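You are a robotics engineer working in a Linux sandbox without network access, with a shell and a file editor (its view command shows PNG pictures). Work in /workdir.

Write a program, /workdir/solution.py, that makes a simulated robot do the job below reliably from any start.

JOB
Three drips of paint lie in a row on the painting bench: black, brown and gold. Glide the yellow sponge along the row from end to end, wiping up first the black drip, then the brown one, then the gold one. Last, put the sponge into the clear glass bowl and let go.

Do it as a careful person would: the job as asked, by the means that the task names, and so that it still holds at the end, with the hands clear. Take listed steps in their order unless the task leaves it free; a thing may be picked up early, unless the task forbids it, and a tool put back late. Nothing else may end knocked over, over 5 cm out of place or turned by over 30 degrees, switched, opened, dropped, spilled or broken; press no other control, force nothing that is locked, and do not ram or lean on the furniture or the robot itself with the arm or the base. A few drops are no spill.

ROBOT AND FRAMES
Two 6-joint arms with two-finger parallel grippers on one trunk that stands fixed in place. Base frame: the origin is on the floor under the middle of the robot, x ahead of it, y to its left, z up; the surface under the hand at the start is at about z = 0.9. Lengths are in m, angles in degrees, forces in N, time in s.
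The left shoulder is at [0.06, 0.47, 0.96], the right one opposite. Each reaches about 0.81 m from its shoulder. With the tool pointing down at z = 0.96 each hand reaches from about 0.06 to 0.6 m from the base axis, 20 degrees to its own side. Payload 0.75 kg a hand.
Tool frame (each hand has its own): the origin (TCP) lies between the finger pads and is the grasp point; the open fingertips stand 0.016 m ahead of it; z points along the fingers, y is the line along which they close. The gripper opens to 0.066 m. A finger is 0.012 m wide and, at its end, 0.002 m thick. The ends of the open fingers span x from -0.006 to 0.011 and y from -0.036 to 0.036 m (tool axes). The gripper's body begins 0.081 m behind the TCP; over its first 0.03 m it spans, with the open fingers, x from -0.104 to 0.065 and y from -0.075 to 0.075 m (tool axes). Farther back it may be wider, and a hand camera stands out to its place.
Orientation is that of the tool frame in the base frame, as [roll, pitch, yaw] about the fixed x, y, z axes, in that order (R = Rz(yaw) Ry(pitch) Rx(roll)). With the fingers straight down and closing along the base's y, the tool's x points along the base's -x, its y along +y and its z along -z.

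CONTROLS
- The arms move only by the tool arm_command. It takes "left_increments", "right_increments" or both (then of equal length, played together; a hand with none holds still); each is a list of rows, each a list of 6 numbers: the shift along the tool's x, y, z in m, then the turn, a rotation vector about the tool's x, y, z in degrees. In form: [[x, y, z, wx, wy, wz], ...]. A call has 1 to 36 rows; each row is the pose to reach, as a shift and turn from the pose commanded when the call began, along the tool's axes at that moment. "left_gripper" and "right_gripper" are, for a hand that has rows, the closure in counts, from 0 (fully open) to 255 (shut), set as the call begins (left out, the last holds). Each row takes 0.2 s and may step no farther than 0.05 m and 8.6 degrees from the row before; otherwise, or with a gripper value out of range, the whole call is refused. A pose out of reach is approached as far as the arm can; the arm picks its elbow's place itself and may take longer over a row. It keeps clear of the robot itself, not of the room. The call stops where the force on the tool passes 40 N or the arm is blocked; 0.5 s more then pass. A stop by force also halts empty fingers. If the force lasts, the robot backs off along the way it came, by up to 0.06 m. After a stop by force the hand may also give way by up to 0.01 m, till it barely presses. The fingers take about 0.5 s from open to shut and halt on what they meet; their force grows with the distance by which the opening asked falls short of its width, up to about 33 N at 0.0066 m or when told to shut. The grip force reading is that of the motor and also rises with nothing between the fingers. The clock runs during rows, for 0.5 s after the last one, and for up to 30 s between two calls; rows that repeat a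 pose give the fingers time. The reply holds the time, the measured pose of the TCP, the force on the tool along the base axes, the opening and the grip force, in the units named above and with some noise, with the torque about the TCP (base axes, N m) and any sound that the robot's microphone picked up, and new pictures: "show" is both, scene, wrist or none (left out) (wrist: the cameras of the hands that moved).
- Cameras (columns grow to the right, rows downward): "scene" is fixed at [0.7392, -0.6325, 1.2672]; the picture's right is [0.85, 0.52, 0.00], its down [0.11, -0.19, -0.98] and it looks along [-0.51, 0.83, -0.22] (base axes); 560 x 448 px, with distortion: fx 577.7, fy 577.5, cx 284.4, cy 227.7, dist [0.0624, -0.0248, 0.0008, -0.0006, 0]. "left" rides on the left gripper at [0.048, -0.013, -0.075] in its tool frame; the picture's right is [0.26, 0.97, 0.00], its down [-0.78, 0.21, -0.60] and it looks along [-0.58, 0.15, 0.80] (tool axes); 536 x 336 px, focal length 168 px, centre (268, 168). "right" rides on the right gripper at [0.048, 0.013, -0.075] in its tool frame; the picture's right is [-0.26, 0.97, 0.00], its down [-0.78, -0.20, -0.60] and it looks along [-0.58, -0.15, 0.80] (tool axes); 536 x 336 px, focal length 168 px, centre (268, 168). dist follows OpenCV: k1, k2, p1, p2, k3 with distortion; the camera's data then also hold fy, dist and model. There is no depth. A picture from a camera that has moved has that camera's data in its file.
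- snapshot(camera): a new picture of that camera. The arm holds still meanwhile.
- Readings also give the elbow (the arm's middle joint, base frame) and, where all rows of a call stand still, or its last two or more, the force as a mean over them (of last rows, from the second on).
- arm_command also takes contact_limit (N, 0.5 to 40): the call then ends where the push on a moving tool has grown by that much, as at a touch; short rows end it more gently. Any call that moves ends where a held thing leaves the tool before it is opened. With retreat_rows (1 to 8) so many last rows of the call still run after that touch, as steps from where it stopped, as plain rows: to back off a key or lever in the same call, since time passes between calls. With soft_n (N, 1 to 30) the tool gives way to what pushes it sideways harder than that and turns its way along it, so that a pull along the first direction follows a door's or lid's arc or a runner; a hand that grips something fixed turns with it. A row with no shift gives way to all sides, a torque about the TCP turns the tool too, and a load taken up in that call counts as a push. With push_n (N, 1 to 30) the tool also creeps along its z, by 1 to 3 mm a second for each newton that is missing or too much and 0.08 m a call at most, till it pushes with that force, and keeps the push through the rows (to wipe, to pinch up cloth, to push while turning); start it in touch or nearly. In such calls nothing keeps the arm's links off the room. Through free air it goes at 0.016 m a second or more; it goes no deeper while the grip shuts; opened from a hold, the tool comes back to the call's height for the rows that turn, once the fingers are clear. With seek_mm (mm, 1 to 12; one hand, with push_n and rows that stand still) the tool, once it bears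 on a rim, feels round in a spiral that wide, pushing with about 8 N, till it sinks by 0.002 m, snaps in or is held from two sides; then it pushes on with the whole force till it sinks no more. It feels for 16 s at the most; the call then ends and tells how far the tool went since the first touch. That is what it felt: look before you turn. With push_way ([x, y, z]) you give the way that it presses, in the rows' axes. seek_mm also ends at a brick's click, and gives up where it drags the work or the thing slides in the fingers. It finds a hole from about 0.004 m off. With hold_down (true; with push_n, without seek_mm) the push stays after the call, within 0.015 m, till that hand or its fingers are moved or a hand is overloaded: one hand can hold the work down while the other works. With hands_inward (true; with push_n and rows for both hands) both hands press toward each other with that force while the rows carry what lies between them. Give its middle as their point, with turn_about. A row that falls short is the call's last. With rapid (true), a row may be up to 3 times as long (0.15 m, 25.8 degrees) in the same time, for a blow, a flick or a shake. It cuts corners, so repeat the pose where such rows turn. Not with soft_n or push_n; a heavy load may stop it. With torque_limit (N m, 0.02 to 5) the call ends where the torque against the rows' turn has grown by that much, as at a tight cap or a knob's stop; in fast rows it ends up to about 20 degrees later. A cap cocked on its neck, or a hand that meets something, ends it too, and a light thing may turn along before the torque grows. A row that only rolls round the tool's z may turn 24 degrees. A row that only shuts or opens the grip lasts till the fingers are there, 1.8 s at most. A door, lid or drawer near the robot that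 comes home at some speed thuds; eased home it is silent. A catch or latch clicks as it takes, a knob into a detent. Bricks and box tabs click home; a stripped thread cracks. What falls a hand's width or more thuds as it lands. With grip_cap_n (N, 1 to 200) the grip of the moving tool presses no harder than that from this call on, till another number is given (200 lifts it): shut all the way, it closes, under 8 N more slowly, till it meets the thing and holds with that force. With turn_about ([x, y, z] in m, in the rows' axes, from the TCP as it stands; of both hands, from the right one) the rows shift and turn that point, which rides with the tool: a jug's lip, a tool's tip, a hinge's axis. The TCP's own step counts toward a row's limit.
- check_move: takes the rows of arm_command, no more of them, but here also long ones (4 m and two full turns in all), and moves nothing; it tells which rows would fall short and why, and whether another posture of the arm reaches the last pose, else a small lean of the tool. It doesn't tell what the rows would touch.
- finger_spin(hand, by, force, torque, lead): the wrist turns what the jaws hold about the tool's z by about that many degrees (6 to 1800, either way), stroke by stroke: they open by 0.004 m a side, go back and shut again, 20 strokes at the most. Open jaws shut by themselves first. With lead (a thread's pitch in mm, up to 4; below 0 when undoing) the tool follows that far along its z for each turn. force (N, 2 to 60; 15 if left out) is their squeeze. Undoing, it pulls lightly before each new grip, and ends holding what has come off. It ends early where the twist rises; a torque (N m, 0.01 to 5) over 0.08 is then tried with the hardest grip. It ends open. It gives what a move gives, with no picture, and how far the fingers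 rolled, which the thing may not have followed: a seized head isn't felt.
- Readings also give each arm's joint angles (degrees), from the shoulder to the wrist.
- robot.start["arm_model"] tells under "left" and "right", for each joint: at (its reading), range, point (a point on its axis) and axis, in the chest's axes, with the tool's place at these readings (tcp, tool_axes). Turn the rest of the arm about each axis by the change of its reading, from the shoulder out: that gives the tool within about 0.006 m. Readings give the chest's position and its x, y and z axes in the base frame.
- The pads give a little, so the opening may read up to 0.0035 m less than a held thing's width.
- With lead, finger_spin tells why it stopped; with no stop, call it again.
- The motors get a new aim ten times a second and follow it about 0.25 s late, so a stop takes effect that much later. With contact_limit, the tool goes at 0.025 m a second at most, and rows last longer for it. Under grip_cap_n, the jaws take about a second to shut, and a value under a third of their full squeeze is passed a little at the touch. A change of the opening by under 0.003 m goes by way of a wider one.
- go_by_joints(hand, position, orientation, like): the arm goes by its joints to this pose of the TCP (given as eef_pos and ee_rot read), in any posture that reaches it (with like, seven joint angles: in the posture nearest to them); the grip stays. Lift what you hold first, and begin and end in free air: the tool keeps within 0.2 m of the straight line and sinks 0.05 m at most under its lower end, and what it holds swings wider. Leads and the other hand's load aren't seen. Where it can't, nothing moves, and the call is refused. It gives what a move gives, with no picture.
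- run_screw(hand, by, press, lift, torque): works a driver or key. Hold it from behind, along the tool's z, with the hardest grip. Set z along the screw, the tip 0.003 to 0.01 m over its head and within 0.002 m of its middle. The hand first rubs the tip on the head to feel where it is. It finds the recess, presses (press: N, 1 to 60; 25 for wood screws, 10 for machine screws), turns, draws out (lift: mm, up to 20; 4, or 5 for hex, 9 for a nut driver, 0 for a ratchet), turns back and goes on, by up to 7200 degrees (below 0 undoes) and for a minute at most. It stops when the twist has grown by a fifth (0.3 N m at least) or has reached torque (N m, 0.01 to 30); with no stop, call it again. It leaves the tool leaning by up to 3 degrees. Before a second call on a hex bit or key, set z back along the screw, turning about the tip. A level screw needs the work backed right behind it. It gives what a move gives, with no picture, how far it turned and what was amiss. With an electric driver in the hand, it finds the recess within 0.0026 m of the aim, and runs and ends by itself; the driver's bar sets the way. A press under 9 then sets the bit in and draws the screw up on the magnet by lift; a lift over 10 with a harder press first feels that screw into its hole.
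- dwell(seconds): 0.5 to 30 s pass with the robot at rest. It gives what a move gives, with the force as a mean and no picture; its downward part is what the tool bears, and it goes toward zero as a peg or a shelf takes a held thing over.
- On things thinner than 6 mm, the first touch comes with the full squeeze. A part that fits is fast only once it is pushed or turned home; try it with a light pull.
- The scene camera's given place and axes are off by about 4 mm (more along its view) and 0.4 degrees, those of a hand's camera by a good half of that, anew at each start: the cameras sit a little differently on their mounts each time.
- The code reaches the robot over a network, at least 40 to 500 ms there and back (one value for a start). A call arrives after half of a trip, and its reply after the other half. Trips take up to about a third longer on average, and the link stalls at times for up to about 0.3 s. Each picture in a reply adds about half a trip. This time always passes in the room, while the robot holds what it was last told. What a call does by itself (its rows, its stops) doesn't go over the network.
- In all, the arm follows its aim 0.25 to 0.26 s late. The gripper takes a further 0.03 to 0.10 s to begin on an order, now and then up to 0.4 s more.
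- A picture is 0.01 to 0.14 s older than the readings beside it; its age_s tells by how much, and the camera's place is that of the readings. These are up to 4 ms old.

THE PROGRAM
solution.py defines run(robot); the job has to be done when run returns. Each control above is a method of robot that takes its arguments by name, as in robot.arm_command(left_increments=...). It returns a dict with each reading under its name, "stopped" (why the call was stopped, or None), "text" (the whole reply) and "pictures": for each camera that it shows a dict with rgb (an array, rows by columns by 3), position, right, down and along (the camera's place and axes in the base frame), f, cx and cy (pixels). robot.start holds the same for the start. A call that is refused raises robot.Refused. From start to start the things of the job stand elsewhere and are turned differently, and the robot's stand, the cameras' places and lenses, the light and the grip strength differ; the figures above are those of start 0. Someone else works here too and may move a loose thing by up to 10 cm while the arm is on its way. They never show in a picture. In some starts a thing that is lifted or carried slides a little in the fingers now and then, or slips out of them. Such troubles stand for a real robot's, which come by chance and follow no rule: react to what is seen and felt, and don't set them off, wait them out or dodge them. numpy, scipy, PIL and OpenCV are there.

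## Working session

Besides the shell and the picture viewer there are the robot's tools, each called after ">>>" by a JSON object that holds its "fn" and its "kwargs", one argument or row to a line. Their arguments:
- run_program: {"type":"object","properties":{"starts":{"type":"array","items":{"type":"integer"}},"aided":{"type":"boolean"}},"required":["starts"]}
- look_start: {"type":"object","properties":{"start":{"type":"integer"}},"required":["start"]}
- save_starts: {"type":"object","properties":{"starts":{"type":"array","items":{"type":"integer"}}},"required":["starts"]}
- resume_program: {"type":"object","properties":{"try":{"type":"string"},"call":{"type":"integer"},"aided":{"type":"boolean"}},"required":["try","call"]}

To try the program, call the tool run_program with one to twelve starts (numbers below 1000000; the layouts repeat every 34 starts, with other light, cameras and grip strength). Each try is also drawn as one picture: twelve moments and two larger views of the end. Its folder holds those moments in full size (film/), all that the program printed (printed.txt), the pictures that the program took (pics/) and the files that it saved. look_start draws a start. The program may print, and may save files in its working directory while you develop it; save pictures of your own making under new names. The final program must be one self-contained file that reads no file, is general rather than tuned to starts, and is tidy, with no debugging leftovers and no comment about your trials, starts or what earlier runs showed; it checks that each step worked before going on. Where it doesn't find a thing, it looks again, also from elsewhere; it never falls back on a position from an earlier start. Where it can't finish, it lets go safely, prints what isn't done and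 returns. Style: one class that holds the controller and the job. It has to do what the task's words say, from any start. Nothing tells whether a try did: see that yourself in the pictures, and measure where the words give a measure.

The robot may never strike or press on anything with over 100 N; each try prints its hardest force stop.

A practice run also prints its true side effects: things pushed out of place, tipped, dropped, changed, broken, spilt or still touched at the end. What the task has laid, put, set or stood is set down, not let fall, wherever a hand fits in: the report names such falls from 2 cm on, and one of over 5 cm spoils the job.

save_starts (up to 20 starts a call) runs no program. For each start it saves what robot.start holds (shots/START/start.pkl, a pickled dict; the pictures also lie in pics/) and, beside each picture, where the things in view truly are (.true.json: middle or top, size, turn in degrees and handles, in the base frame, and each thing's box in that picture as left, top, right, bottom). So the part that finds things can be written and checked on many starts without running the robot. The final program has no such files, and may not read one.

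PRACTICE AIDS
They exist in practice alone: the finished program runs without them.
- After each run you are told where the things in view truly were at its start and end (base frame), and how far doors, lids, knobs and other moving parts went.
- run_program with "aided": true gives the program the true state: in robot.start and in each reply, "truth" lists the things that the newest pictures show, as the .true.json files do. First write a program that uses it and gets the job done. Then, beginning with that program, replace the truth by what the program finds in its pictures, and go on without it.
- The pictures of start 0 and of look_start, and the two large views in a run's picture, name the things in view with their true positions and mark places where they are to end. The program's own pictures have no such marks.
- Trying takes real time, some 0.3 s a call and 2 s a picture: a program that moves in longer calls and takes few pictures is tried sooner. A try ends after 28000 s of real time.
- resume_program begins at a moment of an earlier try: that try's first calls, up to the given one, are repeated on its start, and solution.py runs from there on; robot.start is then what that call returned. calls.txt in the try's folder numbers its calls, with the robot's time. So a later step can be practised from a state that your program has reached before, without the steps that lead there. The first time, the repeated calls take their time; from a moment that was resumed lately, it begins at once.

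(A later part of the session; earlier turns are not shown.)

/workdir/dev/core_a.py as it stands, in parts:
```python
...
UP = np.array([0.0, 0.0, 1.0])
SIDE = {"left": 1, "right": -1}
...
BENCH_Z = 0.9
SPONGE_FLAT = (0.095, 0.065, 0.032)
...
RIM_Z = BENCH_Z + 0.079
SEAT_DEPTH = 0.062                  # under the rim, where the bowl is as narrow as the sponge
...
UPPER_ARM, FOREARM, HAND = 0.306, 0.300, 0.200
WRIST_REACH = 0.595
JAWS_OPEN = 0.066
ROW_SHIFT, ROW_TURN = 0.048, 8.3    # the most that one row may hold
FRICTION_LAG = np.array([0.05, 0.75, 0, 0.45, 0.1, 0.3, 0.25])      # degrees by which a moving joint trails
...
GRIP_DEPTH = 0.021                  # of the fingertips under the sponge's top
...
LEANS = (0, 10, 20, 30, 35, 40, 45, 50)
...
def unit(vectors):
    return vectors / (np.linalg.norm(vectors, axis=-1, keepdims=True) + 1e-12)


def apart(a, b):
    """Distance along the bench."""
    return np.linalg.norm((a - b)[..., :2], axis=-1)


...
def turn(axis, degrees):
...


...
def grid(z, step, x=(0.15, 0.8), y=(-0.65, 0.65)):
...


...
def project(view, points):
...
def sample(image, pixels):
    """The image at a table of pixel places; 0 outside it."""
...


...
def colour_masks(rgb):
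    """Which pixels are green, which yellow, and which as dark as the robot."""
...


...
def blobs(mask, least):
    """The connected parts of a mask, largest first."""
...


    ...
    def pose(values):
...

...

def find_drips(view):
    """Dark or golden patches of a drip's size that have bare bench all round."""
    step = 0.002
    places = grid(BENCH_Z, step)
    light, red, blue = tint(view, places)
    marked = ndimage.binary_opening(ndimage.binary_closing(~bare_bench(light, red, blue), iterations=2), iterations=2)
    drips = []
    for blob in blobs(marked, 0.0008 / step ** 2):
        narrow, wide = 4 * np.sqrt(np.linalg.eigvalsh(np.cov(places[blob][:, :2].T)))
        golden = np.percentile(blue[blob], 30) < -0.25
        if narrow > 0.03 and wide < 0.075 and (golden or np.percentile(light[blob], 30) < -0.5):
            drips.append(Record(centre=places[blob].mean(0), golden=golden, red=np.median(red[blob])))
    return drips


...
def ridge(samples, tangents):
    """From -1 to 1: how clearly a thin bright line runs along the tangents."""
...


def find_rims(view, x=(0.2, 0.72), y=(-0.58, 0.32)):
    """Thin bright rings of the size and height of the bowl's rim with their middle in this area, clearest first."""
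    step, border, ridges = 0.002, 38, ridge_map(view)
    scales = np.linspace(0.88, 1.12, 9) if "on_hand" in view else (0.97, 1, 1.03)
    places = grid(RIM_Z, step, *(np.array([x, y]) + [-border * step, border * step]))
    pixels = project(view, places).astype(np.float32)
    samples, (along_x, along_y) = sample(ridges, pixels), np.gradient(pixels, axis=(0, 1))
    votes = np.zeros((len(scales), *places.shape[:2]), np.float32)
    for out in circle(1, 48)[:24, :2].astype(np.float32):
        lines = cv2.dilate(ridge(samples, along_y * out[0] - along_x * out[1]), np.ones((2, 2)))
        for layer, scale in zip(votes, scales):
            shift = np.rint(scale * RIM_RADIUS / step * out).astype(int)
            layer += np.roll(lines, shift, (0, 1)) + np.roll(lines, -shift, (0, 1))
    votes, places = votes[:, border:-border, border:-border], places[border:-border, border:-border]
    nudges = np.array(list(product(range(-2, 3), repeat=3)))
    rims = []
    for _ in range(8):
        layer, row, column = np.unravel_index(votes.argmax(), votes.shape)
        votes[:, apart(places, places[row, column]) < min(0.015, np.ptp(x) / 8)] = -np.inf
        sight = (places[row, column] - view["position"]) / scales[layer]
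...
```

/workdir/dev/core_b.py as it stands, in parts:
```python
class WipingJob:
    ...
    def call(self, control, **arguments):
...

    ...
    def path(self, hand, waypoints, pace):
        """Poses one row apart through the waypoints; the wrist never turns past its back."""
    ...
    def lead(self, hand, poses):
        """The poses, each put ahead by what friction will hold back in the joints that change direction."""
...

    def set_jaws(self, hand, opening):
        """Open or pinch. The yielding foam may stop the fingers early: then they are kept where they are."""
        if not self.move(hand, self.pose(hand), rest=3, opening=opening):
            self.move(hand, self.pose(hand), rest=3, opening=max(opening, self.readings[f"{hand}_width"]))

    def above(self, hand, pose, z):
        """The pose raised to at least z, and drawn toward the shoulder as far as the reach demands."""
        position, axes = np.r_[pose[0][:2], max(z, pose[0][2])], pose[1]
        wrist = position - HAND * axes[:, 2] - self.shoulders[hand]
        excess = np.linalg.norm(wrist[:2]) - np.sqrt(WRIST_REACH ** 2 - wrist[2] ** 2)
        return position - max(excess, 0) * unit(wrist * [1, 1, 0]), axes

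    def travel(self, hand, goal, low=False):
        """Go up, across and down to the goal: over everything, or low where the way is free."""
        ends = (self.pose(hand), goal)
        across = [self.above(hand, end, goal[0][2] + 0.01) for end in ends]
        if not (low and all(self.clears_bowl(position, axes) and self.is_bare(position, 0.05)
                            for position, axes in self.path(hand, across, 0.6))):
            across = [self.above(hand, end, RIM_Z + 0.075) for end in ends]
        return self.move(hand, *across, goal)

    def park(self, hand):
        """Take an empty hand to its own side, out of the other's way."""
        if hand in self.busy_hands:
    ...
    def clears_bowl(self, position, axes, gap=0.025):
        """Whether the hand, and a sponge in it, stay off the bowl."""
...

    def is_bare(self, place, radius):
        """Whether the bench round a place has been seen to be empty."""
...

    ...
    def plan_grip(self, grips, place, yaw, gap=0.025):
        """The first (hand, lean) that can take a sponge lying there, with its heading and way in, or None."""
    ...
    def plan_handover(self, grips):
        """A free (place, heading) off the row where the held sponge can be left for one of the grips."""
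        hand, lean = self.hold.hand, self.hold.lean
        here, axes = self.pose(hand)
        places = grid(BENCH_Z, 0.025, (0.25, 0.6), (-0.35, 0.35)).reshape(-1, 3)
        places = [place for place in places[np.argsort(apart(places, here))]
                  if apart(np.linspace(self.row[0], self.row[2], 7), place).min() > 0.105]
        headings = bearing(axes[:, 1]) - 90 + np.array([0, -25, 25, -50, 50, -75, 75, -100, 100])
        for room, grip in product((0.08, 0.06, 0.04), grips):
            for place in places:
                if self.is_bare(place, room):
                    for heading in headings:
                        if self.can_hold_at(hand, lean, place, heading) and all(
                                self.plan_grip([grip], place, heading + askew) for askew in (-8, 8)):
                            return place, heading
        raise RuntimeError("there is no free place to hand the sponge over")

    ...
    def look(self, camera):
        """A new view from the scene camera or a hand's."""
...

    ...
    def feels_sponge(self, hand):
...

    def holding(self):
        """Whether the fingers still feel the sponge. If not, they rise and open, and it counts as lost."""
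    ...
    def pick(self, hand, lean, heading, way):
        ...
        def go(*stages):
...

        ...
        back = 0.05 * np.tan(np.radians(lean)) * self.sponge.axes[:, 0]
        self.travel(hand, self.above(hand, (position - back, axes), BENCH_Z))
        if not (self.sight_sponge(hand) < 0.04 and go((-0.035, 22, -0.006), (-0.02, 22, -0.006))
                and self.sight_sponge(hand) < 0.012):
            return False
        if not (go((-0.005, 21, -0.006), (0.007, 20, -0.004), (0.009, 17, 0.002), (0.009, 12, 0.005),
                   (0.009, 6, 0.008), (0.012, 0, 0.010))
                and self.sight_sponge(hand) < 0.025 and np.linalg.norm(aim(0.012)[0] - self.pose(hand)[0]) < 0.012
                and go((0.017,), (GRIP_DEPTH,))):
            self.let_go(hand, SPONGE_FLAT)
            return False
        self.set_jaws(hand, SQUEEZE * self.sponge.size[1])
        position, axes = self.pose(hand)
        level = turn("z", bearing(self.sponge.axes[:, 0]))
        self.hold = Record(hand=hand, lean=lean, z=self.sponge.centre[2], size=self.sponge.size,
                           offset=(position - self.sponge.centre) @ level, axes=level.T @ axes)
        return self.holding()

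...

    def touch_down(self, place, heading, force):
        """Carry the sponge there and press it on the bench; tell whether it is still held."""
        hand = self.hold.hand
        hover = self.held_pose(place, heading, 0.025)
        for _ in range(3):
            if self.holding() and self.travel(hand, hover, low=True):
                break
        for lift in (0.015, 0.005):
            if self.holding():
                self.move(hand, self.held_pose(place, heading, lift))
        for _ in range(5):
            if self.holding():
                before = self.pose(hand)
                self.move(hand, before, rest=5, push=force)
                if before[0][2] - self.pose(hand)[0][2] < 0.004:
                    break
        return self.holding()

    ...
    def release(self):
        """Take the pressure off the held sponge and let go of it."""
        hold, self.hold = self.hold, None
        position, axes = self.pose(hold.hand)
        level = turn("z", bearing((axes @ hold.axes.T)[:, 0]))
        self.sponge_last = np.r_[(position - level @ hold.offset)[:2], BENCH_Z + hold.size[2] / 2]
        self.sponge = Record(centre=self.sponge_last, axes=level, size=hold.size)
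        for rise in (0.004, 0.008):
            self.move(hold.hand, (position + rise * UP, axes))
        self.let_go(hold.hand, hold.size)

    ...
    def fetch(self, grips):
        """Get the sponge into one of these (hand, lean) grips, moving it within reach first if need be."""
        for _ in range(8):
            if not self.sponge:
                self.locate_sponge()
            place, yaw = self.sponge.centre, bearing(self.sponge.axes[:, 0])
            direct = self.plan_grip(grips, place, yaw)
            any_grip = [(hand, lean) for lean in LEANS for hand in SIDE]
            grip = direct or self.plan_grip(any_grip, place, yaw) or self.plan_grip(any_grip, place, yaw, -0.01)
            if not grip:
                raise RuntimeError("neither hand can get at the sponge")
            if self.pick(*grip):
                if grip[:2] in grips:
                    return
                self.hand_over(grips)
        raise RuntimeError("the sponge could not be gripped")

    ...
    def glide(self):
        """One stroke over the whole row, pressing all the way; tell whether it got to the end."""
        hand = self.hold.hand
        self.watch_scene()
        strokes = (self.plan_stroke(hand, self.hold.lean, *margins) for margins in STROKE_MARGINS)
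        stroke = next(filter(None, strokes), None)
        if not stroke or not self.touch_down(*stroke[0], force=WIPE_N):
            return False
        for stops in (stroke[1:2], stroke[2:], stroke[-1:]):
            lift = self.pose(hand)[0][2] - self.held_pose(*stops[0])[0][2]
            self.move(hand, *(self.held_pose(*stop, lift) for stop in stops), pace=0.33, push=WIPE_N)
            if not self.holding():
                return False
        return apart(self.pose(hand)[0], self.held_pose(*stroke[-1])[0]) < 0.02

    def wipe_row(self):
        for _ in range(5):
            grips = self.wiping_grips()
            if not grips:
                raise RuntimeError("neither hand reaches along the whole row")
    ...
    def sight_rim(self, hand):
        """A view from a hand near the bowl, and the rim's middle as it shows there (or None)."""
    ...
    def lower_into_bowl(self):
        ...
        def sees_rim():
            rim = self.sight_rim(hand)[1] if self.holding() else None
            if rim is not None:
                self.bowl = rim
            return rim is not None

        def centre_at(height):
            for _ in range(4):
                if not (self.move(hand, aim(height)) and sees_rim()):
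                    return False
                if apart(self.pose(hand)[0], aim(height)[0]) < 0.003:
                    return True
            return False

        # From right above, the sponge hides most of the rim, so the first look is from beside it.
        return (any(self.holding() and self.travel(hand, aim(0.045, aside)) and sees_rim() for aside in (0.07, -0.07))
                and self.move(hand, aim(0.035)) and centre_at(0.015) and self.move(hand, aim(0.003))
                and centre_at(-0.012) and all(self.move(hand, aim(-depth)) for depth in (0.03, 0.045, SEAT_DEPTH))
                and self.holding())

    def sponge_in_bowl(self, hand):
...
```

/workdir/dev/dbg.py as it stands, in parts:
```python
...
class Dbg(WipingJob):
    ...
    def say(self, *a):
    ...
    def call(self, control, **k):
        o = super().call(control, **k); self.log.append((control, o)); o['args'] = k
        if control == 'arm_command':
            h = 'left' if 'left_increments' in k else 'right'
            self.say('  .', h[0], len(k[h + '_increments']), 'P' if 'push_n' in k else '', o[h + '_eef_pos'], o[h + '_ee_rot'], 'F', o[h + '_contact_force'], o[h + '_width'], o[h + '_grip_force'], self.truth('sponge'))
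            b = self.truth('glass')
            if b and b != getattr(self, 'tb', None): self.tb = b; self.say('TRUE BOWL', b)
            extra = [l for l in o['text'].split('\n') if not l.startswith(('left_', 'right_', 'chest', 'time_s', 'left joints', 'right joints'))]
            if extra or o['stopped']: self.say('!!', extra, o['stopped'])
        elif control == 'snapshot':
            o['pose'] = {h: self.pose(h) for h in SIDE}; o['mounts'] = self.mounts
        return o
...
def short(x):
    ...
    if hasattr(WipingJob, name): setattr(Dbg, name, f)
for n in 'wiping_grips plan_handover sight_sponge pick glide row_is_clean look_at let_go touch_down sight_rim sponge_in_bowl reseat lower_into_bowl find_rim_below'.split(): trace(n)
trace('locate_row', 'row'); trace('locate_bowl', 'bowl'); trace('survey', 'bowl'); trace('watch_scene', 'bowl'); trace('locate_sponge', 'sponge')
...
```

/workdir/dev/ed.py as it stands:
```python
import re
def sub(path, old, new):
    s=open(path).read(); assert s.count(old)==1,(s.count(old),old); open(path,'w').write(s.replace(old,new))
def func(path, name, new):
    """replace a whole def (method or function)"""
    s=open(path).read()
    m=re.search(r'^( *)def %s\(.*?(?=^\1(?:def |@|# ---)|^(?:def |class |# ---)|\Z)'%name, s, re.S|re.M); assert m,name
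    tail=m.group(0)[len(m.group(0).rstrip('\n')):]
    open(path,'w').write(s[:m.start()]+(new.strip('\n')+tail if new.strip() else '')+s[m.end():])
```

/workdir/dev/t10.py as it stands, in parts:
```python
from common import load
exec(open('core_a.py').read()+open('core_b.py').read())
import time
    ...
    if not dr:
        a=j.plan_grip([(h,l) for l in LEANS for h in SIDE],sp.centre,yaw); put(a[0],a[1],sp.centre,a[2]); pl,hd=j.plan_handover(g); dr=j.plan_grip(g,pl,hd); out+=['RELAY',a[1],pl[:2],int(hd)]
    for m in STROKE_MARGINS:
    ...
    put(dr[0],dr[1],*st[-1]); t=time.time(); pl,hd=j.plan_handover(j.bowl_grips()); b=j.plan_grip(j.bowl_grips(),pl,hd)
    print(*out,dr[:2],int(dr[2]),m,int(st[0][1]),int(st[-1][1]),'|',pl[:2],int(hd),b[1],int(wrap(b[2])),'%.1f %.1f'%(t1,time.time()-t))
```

```bash
cd /workdir/dev; python3 - <<'E'
from ed import *
A,B='core_a.py','core_b.py'
sub(A,'''        lines = cv2.dilate(ridge(samples, along_y * out[0] - along_x * out[1]), np.ones((2, 2)))
''','''        lines = cv2.dilate(ridge(samples, along_y * out[0] - along_x * out[1]), np.ones((2, 2)))
        lines -= 0.4 * samples[..., 3]
''')
sub(A,'''def find_drips(view):''','''def slide_along(view, centre, axes, size):
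    """How far along its length a pinched sponge lies from this pose, judged by its two ends."""
    green, yellow, dark = colour_masks(view["rgb"])
    top = grid(size[2] / 2, 0.001, (-0.085, 0.085), (-0.3 * size[1], 0.3 * size[1]))
    pixels = project(view, centre + top @ axes.T)
    covered = top[sample(green | yellow, pixels).mean(1) > np.maximum(sample(~dark, pixels).mean(1), 0.3) / 2, 0, 0]
    if len(covered) < 50 or np.ptp(covered) > 1.3 * size[0]:
        return 0.0
    # The near end lies right under the camera, so it tells more than the far one.
    return np.average([covered[0] + size[0] / 2, covered[-1] - size[0] / 2], weights=[3, 1])


def same_sponge_outline(first, second):
    """The share of the sponge that keeps its place in the picture between two views from a hand."""
    masks = [blobs(np.any(colour_masks(view["rgb"])[:2], 0), 500)[:1] for view in (first, second)]
    return np.all(masks, 0).sum() / np.any(masks, 0).sum() if all(map(len, masks)) else 0.0


def find_drips(view):''')
sub(A,"WRIST_REACH = 0.595\n","WRIST_REACH, WRIST_BEND = 0.595, 121\n")

func(B,'move','''
    def play(self, hand, poses, opening, push):
        """Send the poses as rows; give the reason if the arm stopped short, else None.

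        The rows are reckoned from the measured pose, so each move also makes up for what
        the one before fell short.
        """
        origin, axes = self.pose(hand)
        for first in range(0, len(poses), 20):
            part = poses[first:first + 20]
            arguments = {f"{hand}_increments": [
                np.r_[(position - origin) @ axes, Rotation.from_matrix(axes.T @ aim).as_rotvec(degrees=True)].tolist()
                for position, aim in part]}
            if opening is not None:
                arguments[f"{hand}_gripper"] = int(round(255 * (1 - opening / JAWS_OPEN)))
            if push:
                arguments.update(push_n=push, push_way=(-UP @ axes).tolist())
            reply = self.call("arm_command", **arguments)
            if reply["stopped"] or "out of reach" in reply["text"]:
                self.lags[hand] = 0 * FRICTION_LAG
                return reply["stopped"] or "out of reach"
            origin, axes = part[-1]
        return None

    def move(self, hand, *waypoints, pace=0.7, rest=0, opening=None, push=None):
        """Move through (position, axes) waypoints; tell whether the arm got to the end."""
        poses = [self.ease_wrist(hand, *pose) for pose in self.path(hand, waypoints, pace)]
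        for _ in range(4):
            rows = self.path(hand, self.lead(hand, poses), 1)
            stop = self.play(hand, rows + rows[-1:] * rest, opening, push)
            # Yielding foam is taken for a thing that leaves the tool: while it is felt, the move goes on.
            if not (stop and "left the tool" in stop and self.feels_sponge(hand)):
                return not stop
            here, facing = self.pose(hand)
            poses = poses[np.argmin([np.linalg.norm(np.c_[position - here, 0.1 * (axes - facing)])
                                     for position, axes in poses]):]
        return False

    def settle(self, hand, pose, tolerance, pace=0.7):
        """Move to a pose, and correct what the soft joints miss it by; tell whether that went without a stop."""
        for _ in range(3):
            if not self.move(hand, pose, pace=pace):
                return False
            if np.linalg.norm(self.pose(hand)[0] - pose[0]) < tolerance:
                break
        return True
''')
func(B,'set_jaws','''
    def set_jaws(self, hand, opening):
        self.move(hand, self.pose(hand), rest=3, opening=opening)

    def ease_wrist(self, hand, position, axes):
        """The pose, leant outward as far as the wrist's bend demands."""
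        outward = Rotation.from_rotvec(unit(np.cross(position - self.shoulders[hand], UP)), degrees=True).as_matrix()
        for _ in range(45):
            if self.posture(hand, position, axes).bend < WRIST_BEND + 2:
                break
            axes = outward @ axes
        return position, axes
''')
func(B,'travel','''
    def travel(self, hand, goal, low=False):
        """Go up, across and down to the goal: over everything, or low where the way is free."""
        ends = (self.pose(hand), goal)
        across = [self.above(hand, end, goal[0][2] + 0.01) for end in ends]
        if not (low and all(self.clears_bowl(position, axes) and self.is_bare(position, 0.05)
                            for position, axes in self.path(hand, across, 0.6))):
            across = [self.above(hand, end, RIM_Z + 0.075) for end in ends]
        risen = across[0][0][2] - ends[0][0][2] < 0.01 or self.settle(hand, across[0], 0.015)
        return risen and self.move(hand, across[1]) and self.move(hand, goal, pace=0.5)
''')
func(B,'reaches','''
    def posture(self, hand, position, axes):
        """The arm at this pose of the tool: the wrist's distance and the joints' angles (degrees)."""
        wrist = position - HAND * axes[:, 2] - self.shoulders[hand]
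        span, out = np.linalg.norm(wrist), unit(wrist * [1, 1, 0])
        fold = np.clip((UPPER_ARM ** 2 + span ** 2 - FOREARM ** 2) / (2 * UPPER_ARM * span), -1, 1)
        rise = np.arcsin(wrist[2] / span) + np.arccos(fold)
        forearm = unit(wrist - UPPER_ARM * (np.cos(rise) * out + np.sin(rise) * UP))
        sideways = np.cross(UP, out)
        roll = np.arctan2(sideways @ axes[:, 2], np.cross(sideways, forearm) @ axes[:, 2])
        return Record(span=span, out=wrist @ out, rise=np.degrees(rise), roll=np.degrees(roll),
                      bend=np.degrees(np.arccos(forearm @ axes[:, 2])),
                      twist=np.degrees(np.arccos(sideways @ axes[:, 1])))

    def reaches(self, hand, position, axes):
        """Whether the arm gets there, away from its joints' ends and from a straight wrist."""
        arm = self.posture(hand, position, axes)
        return (0.17 < arm.span < WRIST_REACH and arm.out > 0.1 and arm.rise > 12 and 18 < arm.bend < WRIST_BEND
                and abs(arm.roll) < 80 and arm.twist < 120)
''')
sub(B,"places[np.argsort(apart(places, here))]\n","places[np.argsort(apart(places, here) + 0.7 * places[:, 0])]\n")
sub(B,'''                and go((0.017,), (GRIP_DEPTH,))):
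            self.let_go(hand, SPONGE_FLAT)''','''                and go((0.017,)) and self.settle(hand, aim(GRIP_DEPTH), 0.003)):
            self.let_go(hand)''')
func(B,'let_go','''
    def rises_free(self, hand):
        """Lift the open fingers off the sponge step by step; tell whether it stayed behind."""
        view = self.look(hand)
        for _ in range(3):
            position, axes = self.pose(hand)
            self.settle(hand, self.above(hand, (position + 0.015 * UP, axes), BENCH_Z), 0.005, pace=0.2)
            before, view = view, self.look(hand)
            if self.pose(hand)[0][2] - position[2] > 0.008 and self.overlap(before, view) > 0.85:
                return False
        return True

    def overlap(self, a, b):
        return same_sponge_outline(a, b)

    def let_go(self, hand):
        """Open and take the fingers off the sponge. If it clings to them, set it back and twist them free."""
        position, axes = self.pose(hand)
        self.set_jaws(hand, JAWS_OPEN)
        for twist in (5, -5, 8, -8, 0):
            if self.rises_free(hand):
                return
            self.settle(hand, (position, axes), 0.004, pace=0.2)
            self.move(hand, (position, turn("z", twist) @ axes), pace=0.2)
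        raise RuntimeError("the sponge clings to the fingers")
''')
sub(B,"self.let_go(hold.hand, hold.size)","self.let_go(hold.hand)")
sub(B,'''            direct = self.plan_grip(grips, place, yaw)
            any_grip = [(hand, lean) for lean in LEANS for hand in SIDE]
            grip = direct or self.plan_grip(any_grip, place, yaw) or self.plan_grip(any_grip, place, yaw, -0.01)
''','''            any_grip = [(hand, lean) for lean in LEANS for hand in SIDE]
            choices = ((grips, 0.025), (grips, 0.005), (any_grip, 0.025), (any_grip, -0.01))
            grip = next(filter(None, (self.plan_grip(choice, place, yaw, gap) for choice, gap in choices)), None)
''')
sub(B,'''            rim = self.sight_rim(hand)[1] if self.holding() else None
            if rim is not None:
                self.bowl = rim
            return rim is not None
''','''            if not self.holding():
                return False
            view, rim = self.sight_rim(hand)
            self.note_slide(view)
            if rim is not None:
                self.bowl = rim
            return rim is not None
''')
sub(B,'''    def touch_down(self''','''    def note_slide(self, view):
        """Bring the held sponge's place in the fingers up to date from that hand's view."""
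        position, axes = self.pose(self.hold.hand)
        level = axes @ self.hold.axes.T
        slide = slide_along(view, position - level @ self.hold.offset, level, self.hold.size)
        self.hold.offset = self.hold.offset - [slide, 0, 0]
        return slide

    def touch_down(self''')
sub(B,'''        return (any(self.holding() and self.travel(hand, aim(0.045, aside)) and sees_rim() for aside in (0.07, -0.07))
                and self.move(hand, aim(0.035)) and centre_at(0.015) and self.move(hand, aim(0.003))
                and centre_at(-0.012) and all(self.move(hand, aim(-depth)) for depth in (0.03, 0.045, SEAT_DEPTH))
                and self.holding())
''','''        for aside in (0.07, -0.07, 0.1):
            if (self.holding() and self.travel(hand, aim(0.045, aside)) and sees_rim() and self.move(hand, aim(0.035))
                    and centre_at(0.015) and self.move(hand, aim(0.003)) and centre_at(-0.012)):
                return all(self.move(hand, aim(-depth)) for depth in (0.03, 0.045, SEAT_DEPTH)) and self.holding()
        return False
''')
sub('dbg.py',"reseat lower_into_bowl find_rim_below","overlap note_slide lower_into_bowl")
sub('dbg.py',"self.say('!!', extra, o['stopped'])","self.say('!!', o['stopped'] or extra)")
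sub('t10.py',"pl,hd=j.plan_handover(g); dr","pl,hd=j.plan_handover(g); dr") 
E
sed -i 's/int(dr\[2\]),m,/int(dr[2]),m[1],/' t10.py; python3 t10.py; python3 t9.py 2>&1 | tail -5 | cut -c1-300
```

```text
0 [0.45 0.01] ('left', 40) ('left', 40) 262 0.04 -68 -68 | [ 0.33 -0.02] -93 0 86 0.7 0.1
1 [ 0.45 -0.  ] ('left', 40) ('left', 40) 40 0.04 -57 -57 | [ 0.35 -0.15] -57 0 122 0.5 0.0
2 [0.51 0.04] ('left', 40) ('left', 40) 40 0.025 -50 -50 | [ 0.4  -0.05] -75 0 104 0.3 0.0
3 [0.45 0.09] ('left', 20) ('left', 20) -106 0.04 -52 -52 | [ 0.33 -0.02] -52 0 -52 0.2 0.0
4 [ 0.5 -0. ] ('left', 50) ('left', 45) 344 0.025 -52 -52 | [ 0.4  -0.12] -52 0 127 0.3 0.0
5 [0.55 0.1 ] ('left', 40) ('left', 40) 302 0.055 -46 -46 | [ 0.43 -0.07] -46 0 -46 0.3 0.1
6 [ 0.45 -0.05] ('right', 40) RELAY 0 [0.33 0.05] -76 ('right', 40) 103 0.055 32 12 | [ 0.38 -0.22] -37 0 -37 0.6 0.0
7 [ 0.5  -0.01] ('left', 50) ('left', 50) 289 0.04 -74 -54 | [ 0.4  -0.15] -54 0 125 0.3 0.0
8 [0.45 0.1 ] ('left', 20) ('left', 20) 285 0.055 -53 -53 | [ 0.35 -0.05] -53 0 126 0.2 0.0
9 [ 0.45 -0.05] ('right', 40) ('right', 40) 61 0.055 79 139 | [ 0.33 -0.07] -320 0 39 0.7 0.1
10 [ 0.5  -0.01] ('left', 50) ('left', 45) 327 0.025 -53 -53 | [ 0.4  -0.15] -53 0 126 0.3 0.0
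11 [0.45 0.09] ('left', 20) ('left', 20) 29 0.04 -52 -52 | [ 0.33 -0.02] -77 0 102 0.2 0.0
12 [0.45 0.01] ('left', 40) ('left', 40) 276 0.04 -57 -57 | [ 0.35 -0.15] -57 0 122 0.3 0.0
13 [0.45 0.04] ('left', 35) ('left', 35) 58 0.055 -56 -56 | [ 0.35 -0.1 ] -106 0 73 0.3 0.0
14 [0.46 0.03] ('left', 35) ('left', 35) 356 0.04 -54 -54 | [ 0.35 -0.07] -79 0 100 0.3 0.0
15 [ 0.49 -0.05] ('right', 45) RELAY 0 [0.38 0.08] -85 ('right', 45) 94 0.055 53 13 | [ 0.4 -0.2] 13 0 13 0.3 0.0
16 [0.51 0.05] ('left', 40) ('left', 40) 307 0.055 -51 -51 | [ 0.4  -0.07] -51 0 128 0.3 0.0
17 [0.49 0.04] ('left', 40) ('left', 35) 346 0.025 -51 -51 | [ 0.38 -0.07] -51 0 128 0.3 0.0
18 [ 0.45 -0.08] ('right', 30) RELAY 0 [0.35 0.1 ] 51 ('right', 30) 51 0.04 42 -17 | [ 0.33 -0.2 ] -42 0 -42 0.7 0.0
19 [0.5 0. ] ('left', 50) ('left', 50) 20 0.04 -65 -65 | [ 0.4  -0.12] -65 0 114 0.4 0.0
20 [ 0.45 -0.03] ('left', 50) ('left', 50) 17 0.04 -70 -70 | [ 0.35 -0.17] -70 0 109 0.3 0.0
21 [ 0.45 -0.01] ('left', 45) ('left', 45) 356 0.04 -57 -57 | [ 0.33 -0.12] -57 0 122 0.5 0.0
22 [0.45 0.09] ('left', 50) ('left', 50) 22 0.04 -64 -64 | [0.33 0.08] -114 20 65 0.5 1.3
23 [0.5  0.05] ('left', 35) ('left', 35) 280 0.04 -51 -51 | [ 0.4 -0.1] -51 0 128 0.3 0.0
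24 [ 0.44 -0.06] ('right', 40) RELAY 0 [0.33 0.15] -113 ('right', 40) 66 0.04 32 -27 | [ 0.33 -0.2 ] -27 0 -27 0.8 0.0
25 [0.45 0.11] ('left', 20) ('left', 20) 8 0.055 -52 -52 | [ 0.35 -0.02] -102 0 77 0.5 0.1
26 [ 0.5  -0.04] ('right', 50) RELAY 0 [0.35 0.18] -100 ('right', 50) 79 0.055 41 1 | [ 0.4 -0.2] 1 0 1 0.5 0.0
27 [0.45 0.11] ('left', 20) ('left', 20) 277 0.055 -52 -52 | [ 0.35 -0.02] -52 0 127 0.2 0.0
28 [0.5  0.05] ('left', 40) ('left', 35) 323 0.025 -50 -50 | [ 0.4  -0.07] -50 0 129 0.5 0.0
30 [0.46 0.05] ('left', 30) ('left', 30) 19 0.04 -54 -54 | [ 0.35 -0.05] -104 0 75 0.4 0.1
31 [0.46 0.03] ('left', 35) ('left', 35) 350 0.04 -79 -79 | [ 0.33 -0.02] -104 0 75 0.5 0.1
32 [ 0.45 -0.04] ('right', 40) ('left', 50) 24 0.025 -69 -69 | [ 0.35 -0.15] -69 0 110 0.7 0.0
33 [ 0.44 -0.01] ('left', 40) ('left', 40) 287 0.04 -58 -58 | [ 0.33 -0.12] -58 0 121 0.5 0.0
[[0.006 0.014 0.03 ]
 [0.28  0.597 0.83 ]
 [0.032 0.032 0.032]]
[[0.01  0.02  0.035]]
[0.351 0.09  0.464]
```

```bash
cd /workdir/dev; cat core_a.py core_b.py dbg.py > ../solution.py; python3 t9.py 2>&1 | head -12 | cut -c1-200
```

```text
hand sponge 25 right [ 0.364 -0.403  0.942] [0.483 0.3   0.916] (0.095, 0.032, 0.065) 0.695427259445024
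hand sponge 73 left [0.661 0.295 0.925] [0.589 0.321 0.916] (0.095, 0.065, 0.032) 0.3119318302499601
sponge []
row [(1, 2), (14, 2), (25, 2), (29, 0), (37, 2), (58, 2), (63, 2), (67, 2), (78, 2)]
bowl [20, 40, 57]
hrow 0
hsp 94
hbowl 46
[[0.006 0.014 0.03 ]
 [0.28  0.597 0.83 ]
 [0.032 0.032 0.032]]
[[0.01  0.02  0.035]]
```

>>> {"fn": "run_program", "kwargs": {
  "starts": [1,2,6,9,26,29,3,5,7,8],
  "aided": true
}}

```text
start 1: the program ran to its end; ended at 151 s after 140 calls; force stops 0; side effects: none; picture: runs/020_start1/film.png
truly, at the start (base frame, m): sponge middle [0.339, 0.24, 0.916]; glass test bowl middle [0.433, -0.32, 0.94], turned 168.0 degrees; kitchen scale tare button middle [0.564, -0.225, 0.919], slid to -0.0 (shut 0.0, open 0.002); blue mould plunger middle [0.59, 0.105, 0.932], turned -90.0 degrees
truly, at the end (base frame, m): sponge middle [0.44, -0.325, 0.938]; glass test bowl middle [0.437, -0.324, 0.94], turned 161.0 degrees; mint green paintbrush middle [0.587, 0.605, 0.904], turned -12.0 degrees; shower steamer middle [0.63, -0.525, 0.921], turned -90.0 degrees; kitchen scale tare button middle [0.564, -0.225, 0.919], slid to -0.0 (shut 0.0, open 0.002); shower steamer middle [0.63, -0.6, 0.921], turned -90.0 degrees; pink weighing bowl middle [0.65, -0.355, 0.926], turned -90.0 degrees
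truly, parts that move: kitchen scale tare button slides from 0 (shut) to 2 (open) mm: -0 at the start, -0 to -0 on the way, -0 at the end; turntable plate turns from 0 (shut) to 360 (open) degrees: 0 at the start, 0 to 0 on the way, 0 at the end; dial turns from 0 (shut) to 355 (open) degrees: 0 at the start, 0 to 0 on the way, 0 at the end
Not done: putting the sponge into the bowl (the sponge clings to the fingers).

start 2: the program ran to its end; ended at 192 s after 188 calls; force stops 1, the hardest at 40 N; side effects: none; picture: runs/020_start2/film.png
truly, at the start (base frame, m): sponge middle [0.49, 0.38, 0.916]; glass test bowl middle [0.43, -0.193, 0.94], turned 24.0 degrees; blue mould plunger middle [0.64, 0.155, 0.932], turned -90.0 degrees; shower steamer middle [0.68, -0.475, 0.921], turned -90.0 degrees
truly, at the end (base frame, m): sponge middle [0.43, -0.193, 0.94]; glass test bowl middle [0.43, -0.193, 0.94], turned 24.0 degrees
truly, parts that move: turntable plate turns from 0 (shut) to 360 (open) degrees: 0 at the start, 0 to 0 on the way, 0 at the end; kitchen scale tare button slides from 0 (shut) to 2 (open) mm: -0 at the start, -0 to -0 on the way, -0 at the end; dial turns from 0 (shut) to 355 (open) degrees: 0 at the start, 0 to 0 on the way, 0 at the end

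start 6: the program ran to its end; ended at 203 s after 136 calls; force stops 0; side effects: none; picture: runs/020_start6/film.png
truly, at the start (base frame, m): sponge middle [0.351, 0.188, 0.916]; glass test bowl middle [0.402, -0.381, 0.94], turned 150.0 degrees; kitchen scale tare button middle [0.564, -0.275, 0.919], slid to -0.0 (shut 0.0, open 0.002); mint green paintbrush middle [0.587, 0.555, 0.904], turned -12.0 degrees; kitchen scale middle [0.65, -0.22, 0.909], turned -90.0 degrees; teaspoon middle [0.605, -0.085, 0.907], turned -6.0 degrees
truly, at the end (base frame, m): sponge middle [0.403, -0.386, 0.936]; glass test bowl middle [0.402, -0.381, 0.94], turned 150.0 degrees; kitchen scale tare button middle [0.564, -0.275, 0.919], slid to -0.0 (shut 0.0, open 0.002); shower steamer middle [0.63, -0.575, 0.921], turned -90.0 degrees; pink weighing bowl middle [0.65, -0.405, 0.926], turned -90.0 degrees; shower steamer middle [0.63, -0.65, 0.921], turned -90.0 degrees
truly, parts that move: kitchen scale tare button slides from 0 (shut) to 2 (open) mm: -0 at the start, -0 to -0 on the way, -0 at the end; dial turns from 0 (shut) to 355 (open) degrees: 0 at the start, 0 to 0 on the way, 0 at the end

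start 9: the program ran to its end; ended at 209 s after 189 calls; force stops 1, the hardest at 40 N; side effects: none; picture: runs/020_start9/film.png
truly, at the start (base frame, m): sponge middle [0.285, 0.113, 0.916]; glass test bowl middle [0.331, -0.284, 0.94], turned 150.0 degrees; kitchen scale tare button middle [0.564, -0.275, 0.919], slid to -0.0 (shut 0.0, open 0.002); mint green paintbrush middle [0.587, 0.555, 0.904], turned -12.0 degrees; teaspoon middle [0.605, -0.085, 0.907], turned -6.0 degrees; kitchen scale middle [0.65, -0.22, 0.909], turned -90.0 degrees; blue mould plunger middle [0.59, 0.055, 0.932], turned -90.0 degrees
truly, at the end (base frame, m): sponge middle [0.335, -0.286, 0.943]; glass test bowl middle [0.331, -0.284, 0.94], turned 150.0 degrees; mint green paintbrush middle [0.587, 0.555, 0.904], turned -12.0 degrees; kitchen scale tare button middle [0.564, -0.275, 0.919], slid to -0.0 (shut 0.0, open 0.002); shower steamer middle [0.63, -0.575, 0.921], turned -90.0 degrees; pink weighing bowl middle [0.65, -0.405, 0.926], turned -90.0 degrees
truly, parts that move: kitchen scale tare button slides from 0 (shut) to 2 (open) mm: -0 at the start, -0 to -0 on the way, -0 at the end; dial turns from 0 (shut) to 355 (open) degrees: 0 at the start, 0 to 0 on the way, 0 at the end

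start 26: the program ran to its end; ended at 150 s after 148 calls; force stops 0; side effects: none; picture: runs/020_start26/film.png
truly, at the start (base frame, m): sponge middle [0.537, 0.265, 0.916]; glass test bowl middle [0.449, -0.395, 0.94], turned 83.0 degrees; mint green paintbrush middle [0.637, 0.555, 0.904], turned -12.0 degrees
truly, at the end (base frame, m): sponge middle [0.451, -0.398, 0.94]; glass test bowl middle [0.449, -0.395, 0.94], turned 83.0 degrees; mint green paintbrush middle [0.637, 0.555, 0.904], turned -12.0 degrees; kitchen scale tare button middle [0.614, -0.275, 0.919], slid to -0.0 (shut 0.0, open 0.002)
truly, parts that move: kitchen scale tare button slides from 0 (shut) to 2 (open) mm: -0 at the start, -0 to -0 on the way, -0 at the end; turntable plate turns from 0 (shut) to 360 (open) degrees: 0 at the start, 0 to 0 on the way, 0 at the end; airbrush power button slides from 0 (shut) to 2 (open) mm: -0 at the start, -0 to -0 on the way, -0 at the end; dial turns from 0 (shut) to 355 (open) degrees: 0 at the start, 0 to 0 on the way, 0 at the end

start 29: the program ran to its end; ended at 134 s after 121 calls; force stops 0; side effects: none; picture: runs/020_start29/film.png
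truly, at the start (base frame, m): sponge middle [0.331, 0.168, 0.916]; glass test bowl middle [0.304, -0.222, 0.94], turned 6.0 degrees; blue mould plunger middle [0.59, 0.105, 0.932], turned -90.0 degrees; kitchen scale tare button middle [0.564, -0.225, 0.919], slid to -0.0 (shut 0.0, open 0.002)
truly, at the end (base frame, m): sponge middle [0.304, -0.222, 0.941]; glass test bowl middle [0.304, -0.222, 0.94], turned 6.0 degrees; shower steamer middle [0.63, -0.525, 0.921], turned -90.0 degrees; shower steamer middle [0.63, -0.6, 0.921], turned -90.0 degrees; pink weighing bowl middle [0.65, -0.355, 0.926], turned -90.0 degrees
truly, parts that move: kitchen scale tare button slides from 0 (shut) to 2 (open) mm: -0 at the start, -0 to -0 on the way, -0 at the end; dial turns from 0 (shut) to 355 (open) degrees: 0 at the start, 0 to 0 on the way, 0 at the end

start 3: the program ran to its end; ended at 119 s after 104 calls; force stops 0; side effects: none; picture: runs/020_start3/film.png
truly, at the start (base frame, m): sponge middle [0.346, 0.296, 0.916]; glass test bowl middle [0.368, -0.177, 0.94], turned 14.0 degrees; blue mould plunger middle [0.59, 0.205, 0.932], turned -90.0 degrees; shower steamer middle [0.63, -0.5, 0.921], turned -90.0 degrees; shower steamer middle [0.63, -0.425, 0.921], turned -90.0 degrees; blue mould sleeve middle [0.65, 0.31, 0.937], turned -90.0 degrees; teaspoon middle [0.605, 0.065, 0.907], turned -6.0 degrees
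truly, at the end (base frame, m): sponge middle [0.366, -0.176, 0.938]; glass test bowl middle [0.368, -0.177, 0.94], turned 14.0 degrees; shower steamer middle [0.63, -0.5, 0.921], turned -90.0 degrees; shower steamer middle [0.63, -0.425, 0.921], turned -90.0 degrees
truly, parts that move: kitchen scale tare button slides from 0 (shut) to 2 (open) mm: -0 at the start, -0 to -0 on the way, -0 at the end; dial turns from 0 (shut) to 355 (open) degrees: 0 at the start, 0 to 0 on the way, 0 at the end

start 5: the program ran to its end; ended at 140 s after 102 calls; force stops 2, the hardest at 40 N; side effects: none; picture: runs/020_start5/film.png
truly, at the start (base frame, m): sponge middle [0.589, 0.321, 0.916]; glass test bowl middle [0.471, -0.233, 0.94], turned -39.0 degrees
truly, at the end (base frame, m): sponge middle [0.474, -0.235, 0.941]; glass test bowl middle [0.471, -0.233, 0.94], turned -39.0 degrees
truly, parts that move: kitchen scale tare button slides from 0 (shut) to 2 (open) mm: -0 at the start, -0 to -0 on the way, -0 at the end; dial turns from 0 (shut) to 355 (open) degrees: 0 at the start, 0 to 0 on the way, 0 at the end

start 7: the program ran to its end; ended at 137 s after 116 calls; force stops 0; side effects: none; picture: runs/020_start7/film.png
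truly, at the start (base frame, m): sponge middle [0.526, 0.282, 0.916]; glass test bowl middle [0.479, -0.341, 0.94], turned 160.0 degrees; kitchen scale tare button middle [0.614, -0.225, 0.919], slid to -0.0 (shut 0.0, open 0.002)
truly, at the end (base frame, m): sponge middle [0.481, -0.336, 0.94]; glass test bowl middle [0.479, -0.341, 0.94], turned 160.0 degrees; mint green paintbrush middle [0.637, 0.605, 0.904], turned -12.0 degrees
truly, parts that move: kitchen scale tare button slides from 0 (shut) to 2 (open) mm: -0 at the start, -0 to -0 on the way, -0 at the end; turntable plate turns from 0 (shut) to 360 (open) degrees: 0 at the start, 0 to 0 on the way, 0 at the end; dial turns from 0 (shut) to 355 (open) degrees: 0 at the start, 0 to 0 on the way, 0 at the end

start 8: the program ran to its end; ended at 144 s after 103 calls; force stops 0; side effects: none; picture: runs/020_start8/film.png
truly, at the start (base frame, m): sponge middle [0.37, 0.371, 0.916]; glass test bowl middle [0.368, -0.232, 0.94], turned -100.0 degrees; blue mould plunger middle [0.59, 0.205, 0.932], turned -90.0 degrees; shower steamer middle [0.63, -0.5, 0.921], turned -90.0 degrees; shower steamer middle [0.63, -0.425, 0.921], turned -90.0 degrees; teaspoon middle [0.605, 0.065, 0.907], turned -6.0 degrees; blue mould sleeve middle [0.65, 0.31, 0.937], turned -90.0 degrees
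truly, at the end (base frame, m): sponge middle [0.368, -0.232, 0.941]; glass test bowl middle [0.368, -0.232, 0.94], turned -100.0 degrees; shower steamer middle [0.63, -0.5, 0.921], turned -90.0 degrees; shower steamer middle [0.63, -0.425, 0.921], turned -90.0 degrees
truly, parts that move: turntable plate turns from 0 (shut) to 360 (open) degrees: 0 at the start, 0 to 0 on the way, 0 at the end; kitchen scale tare button slides from 0 (shut) to 2 (open) mm: -0 at the start, -0 to -0 on the way, -0 at the end; dial turns from 0 (shut) to 355 (open) degrees: 0 at the start, 0 to 0 on the way, 0 at the end
```

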